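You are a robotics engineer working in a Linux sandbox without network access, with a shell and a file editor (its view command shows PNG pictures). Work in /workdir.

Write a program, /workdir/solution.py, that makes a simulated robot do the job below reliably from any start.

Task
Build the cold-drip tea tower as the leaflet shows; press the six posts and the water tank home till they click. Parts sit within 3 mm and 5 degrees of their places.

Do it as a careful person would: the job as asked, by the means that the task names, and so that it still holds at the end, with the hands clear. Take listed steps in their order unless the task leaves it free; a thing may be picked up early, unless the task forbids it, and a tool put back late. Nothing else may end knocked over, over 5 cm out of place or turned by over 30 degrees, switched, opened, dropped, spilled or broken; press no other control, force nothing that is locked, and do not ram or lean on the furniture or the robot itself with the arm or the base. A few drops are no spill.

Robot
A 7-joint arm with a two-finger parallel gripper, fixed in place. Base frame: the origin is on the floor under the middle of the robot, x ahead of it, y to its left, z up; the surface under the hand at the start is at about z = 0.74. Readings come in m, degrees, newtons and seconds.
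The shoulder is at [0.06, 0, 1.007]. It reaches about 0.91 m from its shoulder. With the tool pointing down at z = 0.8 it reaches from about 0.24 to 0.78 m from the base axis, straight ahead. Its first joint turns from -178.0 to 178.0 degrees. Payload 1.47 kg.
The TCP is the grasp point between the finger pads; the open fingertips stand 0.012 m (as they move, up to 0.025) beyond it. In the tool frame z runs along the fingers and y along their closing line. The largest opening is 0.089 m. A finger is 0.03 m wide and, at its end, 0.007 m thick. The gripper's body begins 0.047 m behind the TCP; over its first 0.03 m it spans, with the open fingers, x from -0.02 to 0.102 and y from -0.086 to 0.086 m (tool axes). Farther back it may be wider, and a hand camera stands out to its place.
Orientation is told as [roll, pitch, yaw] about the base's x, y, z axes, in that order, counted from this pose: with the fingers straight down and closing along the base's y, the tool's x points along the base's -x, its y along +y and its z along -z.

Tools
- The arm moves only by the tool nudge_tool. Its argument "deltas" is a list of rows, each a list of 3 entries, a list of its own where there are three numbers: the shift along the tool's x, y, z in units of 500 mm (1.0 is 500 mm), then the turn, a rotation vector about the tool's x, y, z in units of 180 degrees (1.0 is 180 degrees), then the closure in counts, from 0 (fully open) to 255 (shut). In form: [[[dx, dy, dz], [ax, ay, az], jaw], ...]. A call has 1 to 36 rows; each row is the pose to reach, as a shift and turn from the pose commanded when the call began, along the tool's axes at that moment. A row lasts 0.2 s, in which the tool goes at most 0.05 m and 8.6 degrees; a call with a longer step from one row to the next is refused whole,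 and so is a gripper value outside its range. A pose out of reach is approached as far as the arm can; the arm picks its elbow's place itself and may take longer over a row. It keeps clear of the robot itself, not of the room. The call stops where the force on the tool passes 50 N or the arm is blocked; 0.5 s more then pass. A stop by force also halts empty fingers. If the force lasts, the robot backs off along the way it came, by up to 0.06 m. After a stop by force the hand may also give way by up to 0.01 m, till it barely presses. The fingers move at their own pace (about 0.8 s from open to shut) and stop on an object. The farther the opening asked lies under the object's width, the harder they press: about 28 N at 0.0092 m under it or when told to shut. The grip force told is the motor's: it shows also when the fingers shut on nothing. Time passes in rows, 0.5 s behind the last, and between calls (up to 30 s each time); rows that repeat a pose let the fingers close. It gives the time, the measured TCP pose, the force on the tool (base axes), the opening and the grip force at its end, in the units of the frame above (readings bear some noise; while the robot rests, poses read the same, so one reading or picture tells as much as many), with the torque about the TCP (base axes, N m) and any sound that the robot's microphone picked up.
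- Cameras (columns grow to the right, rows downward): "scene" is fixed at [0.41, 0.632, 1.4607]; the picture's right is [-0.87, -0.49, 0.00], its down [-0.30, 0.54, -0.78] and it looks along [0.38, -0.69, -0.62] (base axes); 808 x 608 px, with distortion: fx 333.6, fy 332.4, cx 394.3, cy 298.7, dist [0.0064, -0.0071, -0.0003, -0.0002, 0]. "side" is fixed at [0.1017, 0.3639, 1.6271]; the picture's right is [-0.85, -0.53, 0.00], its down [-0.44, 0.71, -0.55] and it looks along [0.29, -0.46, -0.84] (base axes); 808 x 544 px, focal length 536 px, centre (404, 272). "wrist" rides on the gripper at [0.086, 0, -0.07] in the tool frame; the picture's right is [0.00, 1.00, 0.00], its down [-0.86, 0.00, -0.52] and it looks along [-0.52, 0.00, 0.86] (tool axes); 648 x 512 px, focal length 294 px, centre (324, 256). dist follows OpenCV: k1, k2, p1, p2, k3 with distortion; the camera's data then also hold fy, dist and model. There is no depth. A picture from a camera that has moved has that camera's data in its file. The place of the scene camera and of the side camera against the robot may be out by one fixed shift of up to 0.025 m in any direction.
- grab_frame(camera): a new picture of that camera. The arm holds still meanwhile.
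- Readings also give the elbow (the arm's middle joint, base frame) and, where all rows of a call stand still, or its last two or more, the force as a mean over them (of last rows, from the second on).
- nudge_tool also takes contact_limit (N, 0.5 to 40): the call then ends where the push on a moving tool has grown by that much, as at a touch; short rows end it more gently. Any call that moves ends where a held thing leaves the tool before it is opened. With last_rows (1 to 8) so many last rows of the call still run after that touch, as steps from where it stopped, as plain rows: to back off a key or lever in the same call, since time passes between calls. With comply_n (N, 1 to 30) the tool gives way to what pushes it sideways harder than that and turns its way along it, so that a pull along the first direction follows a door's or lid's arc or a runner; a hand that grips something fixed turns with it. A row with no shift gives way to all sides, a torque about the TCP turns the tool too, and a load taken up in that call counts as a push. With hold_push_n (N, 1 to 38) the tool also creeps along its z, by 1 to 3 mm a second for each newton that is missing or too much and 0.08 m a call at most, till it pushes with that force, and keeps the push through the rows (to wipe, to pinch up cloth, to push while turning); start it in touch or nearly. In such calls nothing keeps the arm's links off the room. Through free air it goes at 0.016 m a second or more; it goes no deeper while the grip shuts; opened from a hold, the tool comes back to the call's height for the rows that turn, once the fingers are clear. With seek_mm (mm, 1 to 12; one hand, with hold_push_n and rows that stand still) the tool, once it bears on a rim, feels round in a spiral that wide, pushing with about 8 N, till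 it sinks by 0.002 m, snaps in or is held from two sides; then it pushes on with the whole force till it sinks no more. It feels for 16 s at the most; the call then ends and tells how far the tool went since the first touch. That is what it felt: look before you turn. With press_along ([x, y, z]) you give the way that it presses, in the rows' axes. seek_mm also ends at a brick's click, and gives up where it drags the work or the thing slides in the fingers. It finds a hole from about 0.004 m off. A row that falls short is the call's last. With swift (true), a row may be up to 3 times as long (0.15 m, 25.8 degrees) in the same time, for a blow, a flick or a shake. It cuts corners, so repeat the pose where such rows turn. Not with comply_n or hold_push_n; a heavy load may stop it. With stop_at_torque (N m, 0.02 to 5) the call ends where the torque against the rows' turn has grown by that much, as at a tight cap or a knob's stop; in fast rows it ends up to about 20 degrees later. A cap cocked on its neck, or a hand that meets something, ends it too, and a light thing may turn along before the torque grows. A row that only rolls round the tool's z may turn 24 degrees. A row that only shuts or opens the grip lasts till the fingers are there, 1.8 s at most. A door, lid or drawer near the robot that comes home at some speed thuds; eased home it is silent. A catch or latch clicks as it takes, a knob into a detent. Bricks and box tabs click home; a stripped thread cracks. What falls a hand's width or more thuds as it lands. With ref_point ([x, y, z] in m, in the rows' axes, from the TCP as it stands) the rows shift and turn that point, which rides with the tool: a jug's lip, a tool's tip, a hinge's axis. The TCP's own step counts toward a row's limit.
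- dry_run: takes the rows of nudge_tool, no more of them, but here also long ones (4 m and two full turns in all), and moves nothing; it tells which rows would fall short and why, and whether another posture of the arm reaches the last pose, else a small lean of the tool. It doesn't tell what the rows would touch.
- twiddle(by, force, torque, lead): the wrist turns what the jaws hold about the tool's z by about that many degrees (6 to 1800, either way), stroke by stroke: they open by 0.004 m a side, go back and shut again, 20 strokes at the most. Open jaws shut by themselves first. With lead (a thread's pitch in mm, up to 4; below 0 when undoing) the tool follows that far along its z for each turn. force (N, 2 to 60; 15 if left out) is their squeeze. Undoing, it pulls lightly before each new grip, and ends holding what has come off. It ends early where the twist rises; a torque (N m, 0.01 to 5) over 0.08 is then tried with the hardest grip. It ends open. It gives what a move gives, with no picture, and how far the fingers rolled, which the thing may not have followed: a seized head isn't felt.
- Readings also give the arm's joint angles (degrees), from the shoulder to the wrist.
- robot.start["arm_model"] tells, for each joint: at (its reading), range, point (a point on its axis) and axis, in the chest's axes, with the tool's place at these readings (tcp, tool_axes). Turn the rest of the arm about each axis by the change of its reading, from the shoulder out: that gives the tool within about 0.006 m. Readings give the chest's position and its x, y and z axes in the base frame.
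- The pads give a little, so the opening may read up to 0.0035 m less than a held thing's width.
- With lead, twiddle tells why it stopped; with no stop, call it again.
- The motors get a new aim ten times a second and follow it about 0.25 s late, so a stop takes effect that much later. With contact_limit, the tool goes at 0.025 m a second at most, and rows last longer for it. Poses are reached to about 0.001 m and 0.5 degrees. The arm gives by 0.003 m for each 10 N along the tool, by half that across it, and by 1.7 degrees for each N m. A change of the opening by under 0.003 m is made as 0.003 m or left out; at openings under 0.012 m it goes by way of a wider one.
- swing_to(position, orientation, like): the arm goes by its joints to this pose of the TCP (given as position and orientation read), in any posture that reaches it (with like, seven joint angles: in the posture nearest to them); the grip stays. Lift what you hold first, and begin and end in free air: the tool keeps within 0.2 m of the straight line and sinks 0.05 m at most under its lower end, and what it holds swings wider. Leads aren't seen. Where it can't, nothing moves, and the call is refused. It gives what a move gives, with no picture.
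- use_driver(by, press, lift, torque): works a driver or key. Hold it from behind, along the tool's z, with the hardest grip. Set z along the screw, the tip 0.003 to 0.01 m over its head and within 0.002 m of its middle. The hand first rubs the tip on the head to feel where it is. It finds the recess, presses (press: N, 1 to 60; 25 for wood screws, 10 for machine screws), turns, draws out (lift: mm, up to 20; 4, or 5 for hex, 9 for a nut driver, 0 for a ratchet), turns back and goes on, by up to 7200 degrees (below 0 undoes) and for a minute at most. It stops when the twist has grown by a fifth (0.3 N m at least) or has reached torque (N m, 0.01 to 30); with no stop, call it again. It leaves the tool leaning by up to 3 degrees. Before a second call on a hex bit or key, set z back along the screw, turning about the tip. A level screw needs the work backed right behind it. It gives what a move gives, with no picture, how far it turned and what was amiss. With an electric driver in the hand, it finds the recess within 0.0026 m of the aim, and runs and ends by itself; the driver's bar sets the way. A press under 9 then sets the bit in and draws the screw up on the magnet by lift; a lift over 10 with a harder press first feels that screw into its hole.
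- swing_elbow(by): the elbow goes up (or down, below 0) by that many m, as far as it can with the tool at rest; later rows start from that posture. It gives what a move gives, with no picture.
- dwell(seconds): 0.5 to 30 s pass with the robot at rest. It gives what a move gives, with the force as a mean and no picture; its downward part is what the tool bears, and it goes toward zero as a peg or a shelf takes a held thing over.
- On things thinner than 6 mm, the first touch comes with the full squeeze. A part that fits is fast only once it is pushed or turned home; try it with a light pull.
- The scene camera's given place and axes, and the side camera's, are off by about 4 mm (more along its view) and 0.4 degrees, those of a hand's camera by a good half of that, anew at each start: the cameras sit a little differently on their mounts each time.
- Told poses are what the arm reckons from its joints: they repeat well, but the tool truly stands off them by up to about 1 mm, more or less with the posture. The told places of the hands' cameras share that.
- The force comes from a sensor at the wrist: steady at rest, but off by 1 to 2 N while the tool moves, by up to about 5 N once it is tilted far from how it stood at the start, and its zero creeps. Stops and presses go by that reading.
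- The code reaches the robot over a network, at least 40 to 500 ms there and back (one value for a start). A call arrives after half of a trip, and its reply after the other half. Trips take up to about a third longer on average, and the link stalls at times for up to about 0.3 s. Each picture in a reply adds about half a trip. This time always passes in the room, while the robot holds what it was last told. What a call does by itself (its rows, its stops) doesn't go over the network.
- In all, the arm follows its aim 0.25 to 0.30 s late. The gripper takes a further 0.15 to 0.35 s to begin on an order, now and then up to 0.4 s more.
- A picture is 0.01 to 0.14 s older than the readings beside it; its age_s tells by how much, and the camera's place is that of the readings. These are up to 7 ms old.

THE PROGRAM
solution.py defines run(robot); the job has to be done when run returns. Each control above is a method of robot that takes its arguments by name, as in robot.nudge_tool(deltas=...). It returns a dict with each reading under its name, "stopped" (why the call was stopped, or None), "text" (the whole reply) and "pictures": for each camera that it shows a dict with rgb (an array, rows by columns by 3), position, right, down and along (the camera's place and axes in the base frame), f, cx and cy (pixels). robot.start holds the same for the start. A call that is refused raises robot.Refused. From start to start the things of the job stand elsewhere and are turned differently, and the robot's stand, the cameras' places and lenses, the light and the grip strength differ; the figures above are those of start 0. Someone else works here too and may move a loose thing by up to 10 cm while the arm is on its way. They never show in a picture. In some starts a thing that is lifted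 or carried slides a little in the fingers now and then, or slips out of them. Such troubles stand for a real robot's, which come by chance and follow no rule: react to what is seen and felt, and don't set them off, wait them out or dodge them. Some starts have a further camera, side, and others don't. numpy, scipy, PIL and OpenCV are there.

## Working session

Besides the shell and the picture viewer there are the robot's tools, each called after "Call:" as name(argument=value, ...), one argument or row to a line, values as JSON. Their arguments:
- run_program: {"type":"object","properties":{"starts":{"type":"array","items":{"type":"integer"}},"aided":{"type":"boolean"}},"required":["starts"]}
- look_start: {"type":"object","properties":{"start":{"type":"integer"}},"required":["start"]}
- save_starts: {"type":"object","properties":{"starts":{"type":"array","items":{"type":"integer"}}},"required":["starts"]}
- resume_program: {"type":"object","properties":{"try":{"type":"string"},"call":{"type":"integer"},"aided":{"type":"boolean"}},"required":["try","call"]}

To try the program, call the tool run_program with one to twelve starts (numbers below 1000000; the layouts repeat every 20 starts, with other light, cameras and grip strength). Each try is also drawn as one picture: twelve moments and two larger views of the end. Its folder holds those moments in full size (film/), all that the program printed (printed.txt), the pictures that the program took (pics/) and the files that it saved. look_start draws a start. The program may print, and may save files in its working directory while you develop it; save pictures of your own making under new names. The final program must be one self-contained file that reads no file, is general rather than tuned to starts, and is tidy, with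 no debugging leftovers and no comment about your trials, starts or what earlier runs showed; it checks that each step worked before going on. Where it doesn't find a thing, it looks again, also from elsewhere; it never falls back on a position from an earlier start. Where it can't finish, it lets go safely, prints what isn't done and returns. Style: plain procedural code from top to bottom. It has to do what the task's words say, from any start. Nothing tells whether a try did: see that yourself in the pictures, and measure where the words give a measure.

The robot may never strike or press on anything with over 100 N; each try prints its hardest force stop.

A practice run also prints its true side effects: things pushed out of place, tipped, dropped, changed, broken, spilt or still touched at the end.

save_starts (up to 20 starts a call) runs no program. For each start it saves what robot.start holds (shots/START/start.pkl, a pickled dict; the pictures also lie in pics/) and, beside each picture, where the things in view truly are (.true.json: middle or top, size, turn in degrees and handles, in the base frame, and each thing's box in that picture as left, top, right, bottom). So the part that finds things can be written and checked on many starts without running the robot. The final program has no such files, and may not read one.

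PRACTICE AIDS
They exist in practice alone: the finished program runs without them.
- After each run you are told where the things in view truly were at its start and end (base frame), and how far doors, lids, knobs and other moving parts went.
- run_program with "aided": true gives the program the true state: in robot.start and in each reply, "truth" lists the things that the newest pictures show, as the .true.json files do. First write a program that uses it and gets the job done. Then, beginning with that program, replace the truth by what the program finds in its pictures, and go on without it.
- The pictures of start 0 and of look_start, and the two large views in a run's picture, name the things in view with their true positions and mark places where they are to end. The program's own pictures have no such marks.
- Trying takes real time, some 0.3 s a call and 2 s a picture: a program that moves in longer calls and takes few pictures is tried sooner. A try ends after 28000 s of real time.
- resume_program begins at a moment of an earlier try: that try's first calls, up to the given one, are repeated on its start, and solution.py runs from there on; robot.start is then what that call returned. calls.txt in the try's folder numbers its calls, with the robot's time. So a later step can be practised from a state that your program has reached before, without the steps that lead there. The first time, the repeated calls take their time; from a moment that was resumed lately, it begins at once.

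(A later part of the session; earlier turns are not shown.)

```bash
cd /workdir; cat src/i_plan.py src/j_work.py
```

```text
# ---------------------------------------------------------------- planning grasps

# Where the fingers can take a part, the best place first:
# its width there, the height, and how far the fingertips reach past that point.
GRIPS = {
    "carafe": [(53, 38, 10), (53, 36, 5)],
    "thick post": [(21, 90, 14), (21, 70, 5), (21, 35, 5)],
    "thin post": [(15, 78, 14), (15, 64, 4), (15, 30, 4)],
    "large shelf": [(28, 8, 5), (28, 13, 5), (28, 3, 5)],
    "small shelf": [(28, 8, 5), (28, 13, 5)],
    "amber glass": [(52, 57, 12), (52, 62, 6), (52, 35, 6)],
    "infuser": [(54, 42, 5), (54, 45, 3), (45, 15, 8)],
    "dish": [(54, 13, 4), (54, 16, 3), (54, 8.5, 4)],
    "nozzle": [(30, 35, 9), (30, 38, 5), (30, 27, 5)],
    "tank": [(58, 47, 16), (58, 58, 10)],
    "lid": [(17.5, 22, 7), (17.5, 25, 4), (59, 9, 5)],
}
ARM_GRIPS = {"large shelf": 50, "small shelf": 44}  # how far out a shelf's arm is held
# How a part may be put aside, as a tilt and a turn about its axis. From a slant it tips over by itself,
# which serves to right a part that lies upside down.
LEANS = {kind: [(0, 0), (90, 0)] for kind in GRIPS}
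LEANS.update({kind: [(0, 0), (-35, 0), (-55, 0), (-75, 0)] for kind in (*SHELVES, "dish", "lid")})
LEANS.update(nozzle=[(90, 70), (90, -70), (120, 180)], tank=[(90, 0)])
GAPS, GAP_COSTS = (22, 10, 5), (0, 1.5, 5)  # by how much the open hand is wider than the part
ALL_ROUND = spin(np.arange(0.0, 360, 15))
THREE_WAYS = spin(np.array([0.0, 120, 240]))


def grasps_of(kind):
    """Tool poses in a part's frame from which the hand can close on it, the part's widths there, and their costs."""
    turns = ALL_ROUND[::12] if kind in SHELVES else ALL_ROUND if kind == "nozzle" else ALL_ROUND[:1]
    choices = [(rank, side, width, pose((ARM_GRIPS.get(kind, 0), 0, height)) @ turn @ pitch(tilt) @ HAND_DOWN
                @ pose((side, 0, depth - fingertip(width))))
               for rank, (width, height, depth) in enumerate(GRIPS[kind]) for side in ((0, -10, 10) if rank else (0,))
               for turn in turns for tilt in range(-165, 181, 15)]
    ranks, sides, widths, grasps = map(np.array, zip(*choices))
    slant = angle_between((grasps @ WRIST_CAMERA)[:, :3, 3], UP)  # seen end-on, a slide in the fingers hardly shows
    costs = ranks ** 2 + np.abs(sides) / 4 + (180 - tilt_of(grasps)) / 30 + np.maximum(0, 36 - slant) / 8
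    for gap, back in ((2, 0), (GAPS[1], 10), (GAPS[1], 25)):
        balls = hand_balls(widths + gap)
        clearances = SHAPES[kind].distance(apply(grasps @ pose(-back * UP), balls[..., :3])) - balls[..., 3]
        costs += BLOCKED * (clearances.min(1) < 0)
    if kind == "nozzle":
        costs += np.abs(grasps[:, 0, 1])
    return grasps[costs < BLOCKED], widths[costs < BLOCKED], costs[costs < BLOCKED]


def same_poses(kind):
    """Turns that leave a part looking the same."""
    return THREE_WAYS if kind in SHELVES else ALL_ROUND[:1] if kind == "nozzle" else ALL_ROUND


def access(tools, widths, parts, lift):
    """For tool poses of any leading shape: the cost of closing or opening the hand there, coming in from behind
    and lifting by so much; the posture; and the opening to come in with."""
    shape = tools.shape[:-2]
    tools, widths = tools.reshape(-1, 4, 4), np.broadcast_to(widths, shape).ravel()
    costs, postures, openings = np.full(len(tools), np.inf), np.zeros((len(tools), 7)), np.zeros(len(tools))
    usable = np.flatnonzero(tools[:, 2, 2] < 0.1)
    if len(usable):
        usable = usable[hand_cost(tools[usable], widths[usable], []) < BLOCKED]
    if len(usable):
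        q, cost = solve(tools[usable])
        usable, q, cost = usable[cost < np.inf], q[cost < np.inf], cost[cost < np.inf]
    if len(usable):
        tools, widths = tools[usable], widths[usable]
        for away in (tools @ pose(-BACK * UP), pose(lift * UP) @ tools):
            other, reached = solve_from(away, q)
            cost += np.where(reached, np.abs(other - q).max(1) / 40 + strain(other) / 4, np.inf)
        ways = [extra + np.max([hand_cost(tools @ pose(-back * UP), widths + gap, parts) for back in (0, 20, BACK)], 0)
                for gap, extra in zip(GAPS, GAP_COSTS)]
        lifted = np.max([hand_cost(pose(height * UP) @ tools, widths, parts) for height in (0, lift / 2, lift)], 0)
        costs[usable] = cost + arm_cost(q, parts) + np.maximum(np.min(ways, 0), lifted)
        postures[usable], openings[usable] = q, widths + np.take(GAPS, np.argmin(ways, 0))
    return costs.reshape(shape), postures.reshape(*shape, 7), openings.reshape(shape)


def goals_of(step):
    """The poses that a step's part may have in the tower."""
    return S.parts[0].pose @ step.place @ (THREE_WAYS if step.kind in KEYED else ALL_ROUND)


def resting_places(part):
    """For some clear patches of the bench: the poses in which a part may be put aside there, each with a like one."""
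    spots = S.spots[::3, ::3]
    room = np.minimum(S.room[::3, ::3], distance_to(others_than(part), spots + 15 * UP, 150.0)) - part.shape.radius
    costs = np.abs(norm((spots - S.shoulder)[..., :2]) - 480) / 3 - np.minimum(room, 60) + norm(spots - middle_of(part)) / 20
    costs[room < 15] = np.inf
    turns = np.vstack([ALL_ROUND[::2] @ pitch(tilt) @ spin(turn) for tilt, turn in LEANS[part.kind]]) @ pose(-part.shape.middle)
    turns[:, 2, 3] -= apply(turns, part.shape.edges[:, 0])[..., 2].min(1)
    for _ in range(3):
        if costs.min() < np.inf:
            spot = spots.reshape(-1, 3)[costs.argmin()]
            costs[norm(spots - spot) < 100] = np.inf
            yield (pose(spot) @ turns)[:, None] @ same_poses(part.kind)[::12]


def plan(part, step, parts, aside=False):
    """The best way to take a part, past the given ones: straight to its place, or else aside for a new grasp."""
    grasps, widths, grasp_costs = grasps_of(part.kind)
    starts = part.pose @ same_poses(part.kind)
    taking, postures, openings = access(starts[:, None] @ grasps, widths, parts, 40)
    first = taking.min(0) + grasp_costs / 3 + S.failures * S.chance.random(len(grasps))
    last = access(goals_of(step)[:, None] @ grasps, widths, parts, step.depth + 30)[0].min(0) + grasp_costs
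    options = [(BLOCKED * aside + first + last, None)]
    if options[0][0].min() > first.min() + 12 and first.min() < BLOCKED:
        useful = np.minimum(first, last) < BLOCKED
        for rests in resting_places(part):
            resting = np.full((len(rests), len(grasps)), np.inf)
            resting[:, useful] = access(rests[:, :, None] @ grasps[useful], widths[useful], parts, 40)[0].min(1)
            tilts = np.round(tilt_of(rests[:, :1]))
            afterwards = np.where(tilts % 90, 12 + last.min(), (resting + last).min(1, keepdims=True))
            totals = 6 + first + resting + afterwards + tilts / 45
            best = totals.min(1).argmin()
            options.append((totals[best], rests[best]))
    totals, rest = min(options, key=lambda option: option[0].min())
    grasp = totals.argmin()
    start = taking[:, grasp].argmin()
    return SimpleNamespace(cost=totals[grasp], start=starts[start], grasp=grasps[grasp], width=widths[grasp], rest=rest,
                           posture=postures[start, grasp], opening=openings[start, grasp])


# ---------------------------------------------------------------- building

def make_step(kind, place, depth, base, span, clicks=False):
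    return SimpleNamespace(kind=kind, place=place, depth=depth, base=base, span=span, clicks=clicks)


# The leaflet's steps: the part, its place in the foot's frame, how deep it goes in, what takes it,
# the opening with which the fingertips can press on its top, and whether it clicks.
STEPS = [
    make_step("carafe", pose(15 * UP), 7, "foot", 33),
    *(make_step("thick post", turn @ pose((68, 0, 11.8)), 10.2, "foot", 0, True) for turn in THREE_WAYS),
    make_step("large shelf", pose(120.6 * UP), 13.2, "thick post", 38),
    make_step("amber glass", pose(113.4 * UP), 22.2, "large shelf", 42),
    make_step("infuser", pose(148 * UP), 35.4, "amber glass", 44),
    make_step("dish", pose(187.7 * UP), 7.3, "infuser", 45),
    *(make_step("thin post", turn @ pose((46, 0, 125)), 10.6, "large shelf", 0, True) for turn in THREE_WAYS),
    make_step("small shelf", pose(217.8 * UP), 13.2, "thin post", 24),
    make_step("nozzle", pose(211.6 * UP) @ spin(60), 21.2, "small shelf", 17),
    make_step("tank", pose(241.4 * UP), 12.2, "nozzle", 48, True),
    make_step("lid", pose(304.3 * UP), 7.1, "tank", 0),
]


def near_posture(tool, q):
    return solve_from(tool[None], q)[0][0]


def take(part, way, views):
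    """Grips a part as planned, if it is still where the views showed it, and lifts it."""
    others, part.pose = others_than(part), way.start
    set_jaw(way.opening)
    travel(near_posture(part.pose @ way.grasp @ pose(-BACK * UP), way.posture))
    view, frame = snap(), pose(middle_of(part))
    usual = refine([part], views, frame, np.full(6, 0.01), (1,), others)
    if refine([part], [view], frame, (0.7, 0.7, 0.2, 0.01, 0.01, 0.01), (3, 2, 1.4, 1), others) < 0.55 * usual:
        raise Trouble(f"the {part.kind} is no longer where it was")
    target = part.pose @ way.grasp
    if not approach(target, -target[:3, 2], (20, 6, 0)):
        settle(target)
    short = (inv(S.tool) @ target)[2, 3]
    if short > 3.5:
        rims = [(x, side * (S.opening / 2 + 8), fingertip(S.opening)) for x in range(-15, 16, 3) for side in (1, -1)]
        S.bumps.append(cKDTree(apply(S.tool, np.array(rims))))
        let_go(way.opening)
        raise Trouble(f"the hand met something on its way to the {part.kind}")
    set_jaw(way.width - 14)
    if not way.width - 5 < S.opening < way.width + 2.5:
        let_go(way.opening)
        raise Trouble(f"the fingers did not close on the {part.kind}")
    S.held, S.width, S.grip, S.origin = part, way.width, pose(short * UP) @ inv(way.grasp), part.pose
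    move(pose(15 * UP) @ S.tool, step=4)
    move(pose(25 * UP) @ S.tool, step=10)


def bring(goals, depth):
    """Brings the held part above the handiest of the goals; gives that goal, the opening to let go with, and a view."""
    others = others_than(S.held)
    for _ in range(3):
        tools, grip = goals @ inv(S.grip), S.grip
        costs, postures, openings = access(tools, S.width, others, depth + 30)
        costs += 5 * sight_cost(pose((depth + 5) * UP) @ tools, goals[0, :3, 3] + (depth + 1) * UP, others)
        best = (costs + np.abs(postures - S.q).max(1) / 200).argmin()
        if costs[best] > BLOCKED:
            raise Trouble(f"the hand cannot put the {S.held.kind} down there")
        travel(near_posture(pose((depth + 30) * UP) @ tools[best], postures[best]))
        view = snap()
        check_grip(view)
        change = inv(grip) @ S.grip
        if norm(change[:3, 3]) < 10 and norm(turn_of(change)) < 6:
            break
    return goals[best], openings[best], view


def set_down(target, depth):
    """Lowers the hand till the held part bears, feeling for the hole if that is too soon; tells whether it went in."""
    approach(target, UP, (depth + 1, depth - 2, depth / 2 - 1, -2, -7), 5)
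    if S.tool[2, 3] - target[2, 3] > 3.5:
        push(10, seek_mm=6)
    return S.tool[2, 3] - target[2, 3] < max(4.5, 0.45 * depth)


def put_aside(goals):
    """Sets the held part down on the bench, or back into the rack."""
    goal, opening, _ = bring(goals, 15)
    approach(goal @ inv(S.grip), UP, (22,), 4)
    settle(pose(20 * UP) @ goal @ inv(S.grip))
    if "post" in S.held.kind and tilt_of(goal) < 10:
        set_down(goal @ inv(S.grip), 14)
    else:
        approach(goal @ inv(S.grip), UP, (8, 2, -4, -10), 4)
    let_go(opening)


def lower_into(step, place):
    """Lines the held part up with its place and lowers it; tells whether it has entered."""
    def target():
        return S.parts[0].pose @ place @ inv(S.grip)

    for _ in range(3):
        approach(target(), UP, (step.depth + 7,))
        settle(pose((step.depth + 6) * UP) @ target())
        view = snap()
        check_grip(view)
        if not check_tower(view, step, S.held):
            break
        settle(pose((step.depth + 5) * UP) @ target())
        if set_down(target(), step.depth):
            return True
        move(pose(10 * UP) @ S.tool, step=4)
    move(pose(30 * UP) @ S.tool, step=8)
    return False


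def press(force):
    """Presses straight down, up to a force or till there is a click, and eases off again."""
    for share in (0.65, 1):
        if not S.clicked:
            push(share * force)
    push(2)


def press_top(part, step):
    """Presses a part home with the fingertips; tells whether they found it."""
    top = part.pose[:3, 3] + (part.shape.edges[:, 0, 2].max() + fingertip(step.span)) * UP
    tools = pose(top) @ (ALL_ROUND[:, None] @ pitch(np.array([0.0, 10]))).reshape(-1, 4, 4) @ HAND_DOWN
    costs, postures, _ = access(tools, step.span, others_than(part), 15)
    best = (costs + (180 - tilt_of(tools)) / 3).argmin()
    if costs[best] > BLOCKED:
        raise Trouble(f"the fingertips cannot get at the {part.kind}")
    set_jaw(step.span)
    travel(near_posture(pose(25 * UP) @ tools[best], postures[best]))
    settle(pose(20 * UP) @ tools[best])
    touched = approach(tools[best], UP, (6, -8), 4)
    if touched:
        press(36 if step.clicks else 10)
    move(pose(20 * UP) @ S.tool, step=8)
    return touched


def check_seat(part, step, goal, views):
    """Fits a part that has been let go of at its goal; tells whether it is lined up with it, and whether it is down."""
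    raised_by = [pose(height * UP) for height in np.arange(0, step.depth + 2, 3)]
    cocked = [pose(4 * UP + tilt / 3 * way, tilt * np.cross(way, UP))
              for way in heading(np.arange(0.0, 360, 45)) for tilt in (8, 18)]
    fits = []
    for start in raised_by + cocked:
        part.pose, tilted = goal @ start, tilt_of(start) > 1
        play = np.append(np.multiply((0.5, 0.5, 1.5, 0.5, 0.5), 1 + 4 * tilted), 2 if part.kind in KEYED else 0.01)
        fit = refine([part], views, part.pose, play, screens=tower())
        fits.append((fit - 0.05 * bool(fits) - 0.05 * tilted, part.pose))
    fit, part.pose = max(fits, key=lambda fit: fit[0])
    off = inv(goal) @ part.pose
    lined_up = fit > (0.35 if part.kind in CLEAR else 0.42) and norm(off[:2, 3]) < 2.5 and norm(turn_of(off)) < 4
    return lined_up, lined_up and -5 < off[2, 3] < 2


def finish(part, step, views):
    """Checks a part that has been let go of at its place, and presses it home if need be; tells whether it is home."""
    goals = goals_of(step)
    place = inv(S.parts[0].pose) @ goals[norm(turn_of(inv(goals) @ part.pose)).argmin()]
    pressed = False
    for look in range(3):
        if look or not views:
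            views = look_at(middle_of(part), tower())
        for view in views:
            check_tower(view, step, part)
        lined_up, down = check_seat(part, step, S.parts[0].pose @ place, views)
        if not S.clicked and lined_up and not pressed and (step.clicks or look and not down):
            pressed = press_top(part, step)
        if S.clicked or down and (pressed or not step.clicks):
            part.place, part.pose = place, S.parts[0].pose @ place
            return True
        if look and not lined_up:
            break
    return False


def build_in(step):
    """Puts the held part into the tower, presses it home if need be, and checks it."""
    part = S.held
    for _ in range(3):
        goal, opening, view = bring(goals_of(step), step.depth)
        place = inv(S.parts[0].pose) @ goal
        if check_tower(view, step, part) and lower_into(step, place):
            break
        find_tower()
    else:
        raise Trouble(f"the {part.kind} does not go in")
    if step.clicks:
        press(30)
    let_go(opening)
    if not finish(part, step, [snap()]):
        raise Trouble(f"the {part.kind} does not sit in its place")


def loose_part(kind):
    return next(part for part in S.parts if part.kind == kind and part.place is None)


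def locate(kind):
    """A loose part of a kind as it lies now, with close views of it."""
    views = inspect(loose_part(kind))
    if not is_good(loose_part(kind)):
        take_stock()
        views = inspect(loose_part(kind))
    return loose_part(kind), views


def in_the_way(part, step):
    """The loose part that lies on this one or leaves the hand no room, if any."""
    loose = others_than(part, *tower())
    for other in loose:
        if distance_to([other], surface_of(part) + np.array([6, 12, 20])[:, None, None] * UP).min() < -1:
            return other
    points = np.vstack([surface_of(part), surface_of(S.parts[0])])
    near = [other for other in loose if distance_to([other], points, 50.0).min() < 40]
    if near and plan(part, step, others_than(part)).cost > BLOCKED:
        return next((other for other in near if plan(part, step, others_than(part, other)).cost < BLOCKED), None)
    return None


def work_on(step):
    """Takes a step's part to its place, or makes the move that is needed first; tells whether the step is done."""
    part = loose_part(step.kind)
    off = (part.pose - goals_of(step)[0])[:3, 3]
    if norm(off[:2]) < 15 and off[2] > -15 and finish(part, step, []):
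        return True
    obstacle = in_the_way(part, step)
    if obstacle:
        step = next(later for later in STEPS if later.kind == obstacle.kind)
    part, views = locate(step.kind)
    way = plan(part, step, others_than(part), aside=bool(obstacle))
    if way.cost > BLOCKED:
        raise Trouble(f"there is no way to take the {part.kind}")
    take(part, way, views)
    if way.rest is not None:
        put_aside(way.rest)
        return False
    build_in(step)
    return True


def free_hand():
    """What the hand holds goes back to where it was taken from, or else onto a clear patch of the bench."""
    if S.held:
        patches = [rests.reshape(-1, 4, 4) for rests in resting_places(S.held)]
        for goals in (S.origin @ same_poses(S.held.kind), *patches):
            try:
                if S.held:
                    put_aside(goals)
            except (Trouble, S.robot.Refused) as trouble:
                print(f"Setting down did not work: {trouble}.")
    if S.held:
        approach(S.tool, -UP, np.linspace(0, surface_of(S.held)[:, 2].min() - S.table + 10, 8)[1:], 4)
        let_go(S.width + 10)


def do_step(step):
    """Works on a step till it is done; where it keeps going wrong, the whole bench is looked over anew."""
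    S.clicked, S.failures, S.bumps = False, 0, []
    for _ in range(14):
        try:
            if work_on(step):
                return
        except (Trouble, S.robot.Refused) as trouble:
            print(f"Trying again: {trouble}.")
            S.failures += 1
            free_hand()
            if S.failures % 3 == 0:
                take_stock()
    raise Trouble(f"the {step.kind} could not be put in")


def run(robot):
    S.robot, S.held, S.parts, S.clutter, S.clicked = robot, None, [], None, False
    S.failures, S.bumps, S.chance = 0, [], np.random.default_rng(0)
    S.mount_error, S.table = np.eye(4), 740.0
    learn_arm(robot.start)
    note(robot.start)
    done = 0
    try:
        take_stock()
        for step in STEPS:
            do_step(step)
            done += 1
        move(pose(40 * UP) @ S.tool)
        print("The tower is built.")
    except (Trouble, robot.Refused) as trouble:
        print(f"Stopping: {trouble}. Not built in: {', '.join(step.kind for step in STEPS[done:])}.")
```

```bash
cd /workdir; cat src/z_debug.py src/z_drop.py dev.py u1.py; ls runs | tail -30; du -sh runs; df -h . | tail -1
```

```text
import pickle, time, sys, traceback, os
LOG=[]; OUT=None; T0=time.time()
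np.set_printoptions(precision=1,suppress=True,linewidth=200)
def say(*a): print('%4.0f'%(time.time()-T0),*a,file=OUT,flush=True)
def state(): return [(p.kind,p.pose,p.place) for p in S.parts]
def dump(): pickle.dump((LOG,[(p.kind,p.pose) for p in S.parts],S.mount_error,S.table),open('log.pkl','wb'))
CALLS=[0]; TRUTH={}
class Spy:
    def __init__(s,r): s.r=r; s.Refused=r.Refused; s.start=r.start
    def __getattr__(s,n):
        def f(**k):
            try: r=getattr(s.r,n)(**k)
            except s.Refused as e: say('   REFUSED',n,str(e)[:150],S.q.round(),np.round(k.get('like',0)),np.round(k.get('position',0),2)*1000); raise
            CALLS[0]+=1; S.last=r if 'force' in r else S.last
            if r.get('stopped') or r.get('heard'): say('   #%d'%CALLS[0],n,'stop:',str(r.get('stopped'))[:110],'| heard',r.get('heard'),'F',r.get('force'),'w',r.get('opening'))
            return r
        return f
def snap():
    note(S.robot.dwell(seconds=0.5)); r=S.robot.grab_frame(camera="wrist"); c=r["pictures"]["wrist"]
    v=make_view(c,S.opening); v.n=len(LOG)
    LOG.append(({k:x for k,x in c.items() if k!='rgb'},cv2.imencode('.png',c['rgb'])[1],S.opening,state(),(S.held.kind,S.grip) if S.held else None,r.get('truth')))
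    tr=r.get('truth') or []
    if isinstance(tr,dict): tr=tr.get('things',[])
    TRUTH['now']=tr
    for t in tr:
        if 'post' in t['name'] or 'centre' not in t: continue
        c=1000*np.array(t['centre']); o=TRUTH.get(t['name'])
        if o is not None and norm(o-c)>6 and c[2]<800 and not (S.held and S.held.kind==NAMES.get(t['name'])): say('   TRUTH moved',t['name'],o,c)
        TRUTH[t['name']]=c
    return v
NAMES={'tower foot':'foot','small carafe':'carafe','large oak shelf':'large shelf','amber brewing glass':'amber glass','steel infuser':'infuser','drip dish':'dish','small oak shelf':'small shelf','drip nozzle':'nozzle','tank lid':'lid','thick post':'thick post','thin post':'thin post','water tank':'tank'}
def err(p):
    ts=[t for t in TRUTH.get('now',[]) if NAMES.get(t['name'])==p.kind]
    if not ts: return ''
    e=p.shape.edges[:,0]; c=apply(p.pose,((e.min(0)+e.max(0))/2)[None])[0]
    t=min(ts,key=lambda t:norm(1000*np.array(t['centre'])-c))
    return 'ERR %s tilt %.0f/%s'%(c-1000*np.array(t['centre']),tilt_of(p.pose),t.get('tilt'))
def wrap(name,after,before=lambda *a,**k:None):
    f=globals()[name]
    def g(*a,**k):
        b=before(*a,**k); r=f(*a,**k); after(b,r,*a,**k); return r
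    globals()[name]=g
FITS=[]
wrap('refine',lambda b,r,*a,**k:FITS.append(r))
def six(T): return np.r_[T[:3,3],turn_of(T)]
wrap('inspect',lambda b,r,p,*a:say('inspect %s %.2f->%.2f moved %.1f tilt %.0f'%(p.kind,b[0],p.score,norm(b[1]-middle_of(p)),tilt_of(p.pose)),middle_of(p).round(),[x.n for x in r],err(p)),lambda p,*a:(p.score,middle_of(p)))
wrap('plan',lambda b,r,p,*a,**k:say('plan %s cost %.1f tilt %.0f open %.0f'%(p.kind,r.cost,180-tilt_of(r.grasp),r.opening),r.posture.round(),'' if r.rest is None else ('REST',r.rest[0][:3,3],tilt_of(r.rest[0]))))
wrap('take',lambda b,r,p,w,v:say(' took: v%d fit %.2f/%.2f shift'%(len(LOG)-1,FITS[-1],FITS[-2]),S.origin[:3,3]-w.start[:3,3],'w %.1f'%S.opening))
wrap('check_grip',lambda b,r,v:say(' grip v%d fits'%v.n,np.array(FITS[b[1]:b[1]+5])*10,'change',(S.grip[:3,3]-b[0][:3,3]),turn_of(S.grip@inv(b[0])),err(S.held)),lambda v:(S.grip,len(FITS)))
wrap('check_tower',lambda b,r,v,*a:say(' tower v%d'%v.n,r,'fits %.2f %.2f'%(FITS[-2],FITS[-1]),'change',S.parts[0].pose[:2,3]-b[:2,3],'%.2f'%turn_of(S.parts[0].pose@inv(b))[2],err(S.parts[0])),lambda *a:S.parts[0].pose)
wrap('approach',lambda b,r,T,way,st,*a:say('  approach',np.array(st),r,'off',S.tool[:3,3]-T[:3,3],'%.1f'%norm(turn_of(inv(T)@S.tool)),'F',S.last['force']))
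wrap('push',lambda b,r,f,**k:say('  push',f,k,'moved',S.tool[:3,3]-b,'F',S.last['force'],[l for l in S.last['text'].split('\n') if 'mm' in l or 'felt' in l or 'sank' in l] if k else ''),lambda *a,**k:S.tool[:3,3])
wrap('check_seat',lambda b,r,p,st,g,v:say(' seat',bool(r[0]),bool(r[1]),'fits %.2f %.2f'%(FITS[b],max(FITS[b+1:])),six(inv(g)@p.pose),err(p)),lambda *a:len(FITS))
wrap('carry_to',lambda b,r,q:np.abs(S.q-q).max()>5 and say('  carried, off',(S.q-q).round()))
wrap('swing',lambda b,r,q,*a:S.held and say('  swung',b.round(),q.round()),lambda *a:S.q)
wrap('press_top',lambda *a:say(' pressed top'))
wrap('find_tower',lambda b,r:say(' find_tower',six(inv(b)@S.parts[0].pose)),lambda:S.parts[0].pose)
wrap('take_stock',lambda b,r:(say('stock table %.1f'%S.table,six(S.mount_error),' '.join('%s %.2f'%(p.kind[:5],p.score) for p in S.parts)),dump()))
def keep(step):
    say('== %s (call %d)'%(step.kind,CALLS[0]))
    pickle.dump(dict(parts=state(),mount_error=S.mount_error,table=S.table,green=S.green,clutter=np.float16(S.clutter),spots=S.spots,room=S.room,jaw=S.jaw),open('state%d.pkl'%CALLS[0],'wb'))
wrap('work_on',lambda *a:dump(),keep)
_run=run
_print=print
def print(*a,**k):
    if not k: say('PRINT',*a)
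    _print(*a,**k)
def run(robot):
    global OUT,take_stock,STEPS
    OUT=open('log.txt','w'); S.last=robot.start
    if robot.start['clock']>1:
        d=pickle.load(open(open('/workdir/resume.txt').read().strip(),'rb')); stock=take_stock
        def take_stock():
            global take_stock
            take_stock=stock
            for k,T,pl in d.pop('parts'): S.parts.append(make_part(k,T)); S.parts[-1].place=pl
            S.__dict__.update(d); S.clutter=np.float32(S.clutter)
        STEPS=STEPS[sum(p[2] is not None for p in d['parts'])-1:]
    try: _run(Spy(robot))
    except Exception: say(traceback.format_exc()); raise
    finally: dump()
    _print('real time %.0f'%(time.time()-T0))


# test add-on: lets parts fall / turns them over
RNG=[None]; DONE=set(); SEG=[0,0]
CONF=eval(open('/workdir/drops.txt').read())
def rng():
    if RNG[0] is None: RNG[0]=np.random.default_rng(int(abs(S.robot.start['joint angles'][0])*1000+S.green[2]*1e5))
    return RNG[0]
_travel=travel; _carry=carry_to; DROP=[None]
def travel(goal):
    DROP[0]=None
    if S.held and id(S.held) not in DONE and (S.held.kind,len(tower())) not in DONE:
        DONE.add((S.held.kind,len(tower())))
        if rng().random()<CONF['drop'].get(S.held.kind,0):
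            DROP[0]=[S.tool[:3,3],rng().uniform(.15,.8)*norm(forward(goal)[0][:3,3]-S.tool[:3,3])]
    _travel(goal)
def carry_to(q):
    if DROP[0]:
        ps=np.linspace(S.q,q,20); far=norm(forward(ps)[0][:,:3,3]-DROP[0][0])>DROP[0][1]
        if far.any():
            DROP[0]=None; _carry(ps[far.argmax()]); p=S.held; S.held=None
            say('DROP',p.kind,middle_of(p)); way=unit(forward(q)[0][:3,3]-S.tool[:3,3])
            S.jaw=int(255*(1-(S.width+5)/89)); move(pose(50*way)@S.tool,step=12)
            S.held=p; give_up_grip()
    _carry(q)
_work=work_on
def work_on(step):
    global resting_places
    if step.kind in CONF['flip'] and step.kind not in DONE:
        DONE.add(step.kind); part,views=locate(step.kind); old=resting_places; best=None
        grasps,widths,gc=grasps_of(part.kind); starts=part.pose@same_poses(part.kind); others=others_than(part)
        taking,postures,openings=access(starts[:,None]@grasps,widths,others,40)
        spot=middle_of(make_part(part.kind,next(old(part))[0,0])); spot[2]=S.table
        for lean in CONF['flip'][step.kind]:
            turns=ALL_ROUND[::2]@pitch(-lean)@pose(-part.shape.middle); turns[:,2,3]-=apply(turns,part.shape.edges[:,0])[...,2].min(1)
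            rests=(pose(spot)@turns)[:,None]@same_poses(part.kind)[::12]
            c=access(rests[:,:,None]@grasps,widths,others,40)[0].min(1)+taking.min(0)+gc/3
            say('FLIP',lean,c.min())
            if c.min()<60:
                r,g=np.unravel_index(c.argmin(),c.shape); s=taking[:,g].argmin()
                take(part,SimpleNamespace(start=starts[s],grasp=grasps[g],width=widths[g],posture=postures[s,g],opening=openings[s,g]),views)
                put_aside(rests[r]); S.failures=1
                return False
    return _work(step)
import glob,pickle,time,json,os,sys
_src=''.join(open(f).read() for f in sorted(glob.glob('/workdir/src/[a-w]_*.py')))
exec(compile(_src,'/workdir/main.py','exec')); open('/workdir/main.py','w').write(_src)
S.mount_error=np.eye(4); S.table=740.; S.held=None; S.clutter=None; S.parts=[]; S.bumps=[]; S.failures=0
learn_arm(pickle.load(open('/workdir/shots/0/start.pkl','rb')))
def mk(c,w=89.):
    v=make_view(c,w); v.rgb=c['rgb']; return v
def crop(v,parts,centre=None,half=60,size=320,screens=(),mask=False):
    centre=middle_of(parts[0]) if centre is None else centre
    uv,d=project(v,centre); k=size/2/(half*v.focal/d)
    M=np.array([[k,0,size/2-uv[0]*k],[0,k,size/2-uv[1]*k]])
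    im=v.rgb[...,::-1].copy()
    if mask: im[...,2]=np.where(v.open==0,np.minimum(255,im[...,2]+60.),im[...,2])
    im=cv2.warpAffine(im,M,(size,size),flags=cv2.INTER_CUBIC)
    if parts:
      e=visible_edges(v,parts,list(screens))
      if len(e):
        o,w,_=match_edges(v,e,.7)
        for p,ww in zip(project(v,e[:,0])[0]@M[:,:2].T+M[:,2],w): cv2.circle(im,(int(p[0]*16),int(p[1]*16)),14,(0,255,0) if ww>.4 else (255,0,255),-1,cv2.LINE_AA,4)
    return im
def full(v,parts,screens=(),mask=True,k=1.):
    im=v.rgb[...,::-1].copy()
    if mask: im[...,2]=np.where(v.open==0,np.minimum(255,im[...,2]+60.),im[...,2])
    im=cv2.resize(im,None,fx=k,fy=k,interpolation=cv2.INTER_CUBIC)
    if parts:
      e=visible_edges(v,parts,list(screens))
      if len(e):
        o,w,_=match_edges(v,e,.7)
        for p,ww in zip((project(v,e[:,0])[0]+.5)*k-.5,w): cv2.circle(im,(int(p[0]*16),int(p[1]*16)),10,(0,255,0) if ww>.4 else (255,0,255),-1,cv2.LINE_AA,4)
    return im
def sheet(ims,cols,name='v/m.png'):
    ims=list(ims)
    while len(ims)%cols: ims.append(0*ims[0])
    cv2.imwrite('/workdir/'+name,np.vstack([np.hstack(ims[i:i+cols]) for i in range(0,len(ims),cols)]))
def label(im,t): cv2.putText(im,t,(3,14),0,.45,(0,255,255),1); return im
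np.set_printoptions(precision=2,suppress=True,linewidth=170)
NAMES={'tower foot':'foot','small carafe':'carafe','large oak shelf':'large shelf','amber brewing glass':'amber glass','steel infuser':'infuser','drip dish':'dish','small oak shelf':'small shelf','drip nozzle':'nozzle','tank lid':'lid','thick post':'thick post','thin post':'thin post','water tank':'tank'}
def load(n):
    d=glob.glob(f'/workdir/runs/0[01][09]_start{n}/data.pkl')[0]
    out,truth=pickle.load(open(d,'rb')); vs=[]
    for tag,c,T,w in out:
        v=mk(c,w); v.tag=tag; vs.append(v)
    return vs,truth
def loadrun(d):
    d=glob.glob('/workdir/runs/'+d+'*')[-1]
    L=pickle.load(open(d+'/log.pkl','rb'))
    S.mount_error,S.table=L[2],L[3]; S.parts=[make_part(*a) for a in L[1]]
    def get(n):
        c,png,w=L[0][n][:3]; v=mk(dict(c,rgb=cv2.imdecode(png,1)),w); v.n=n; v.extra=L[0][n][3:]; return v
    learn_green([get(n) for n in range(0,min(17,len(L[0])),2)])
    return get,L
def handview(h):
    S.mount_error,S.table=h['mount'],h['table']
    v=mk(dict(h['c'],rgb=cv2.imdecode(h['png'],1)),h['w']); v.n=h['n']
    p=make_part(h['kind'],v.tool@h['grip'])
    S.parts=[]
    for k,T,pl in h['st']:
        if k==h['kind'] and pl is None and norm(T[:3,3]-p.pose[:3,3])<60: continue
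        S.parts.append(make_part(k,T)); S.parts[-1].place=pl
    S.parts.append(p); S.held,S.grip,S.width=p,h['grip'],GRIPS[p.kind][0][0]
    return v,p
from dev import *
run=sys.argv[1]
get,L=loadrun(run)
ims=[label(full(get(int(n)),[],mask=False),n) for n in sys.argv[2:]]
sheet(ims,3)
013_start40
013_start41
013_start42
013_start43
013_start44
013_start45
013_start47
013_start48
013_start49
013_start66
014_start49
015_start63
015_start65
015_start70
015_start72
015_start74
015_start77
016_start60
016_start61
017_start77
018_start80
018_start82
018_start90
018_start91
018_start93
018_start95
019_start84
019_start86
019_start96
019_start99
9.9G	runs
/dev/vda        252G   12G   70G  15% /
```

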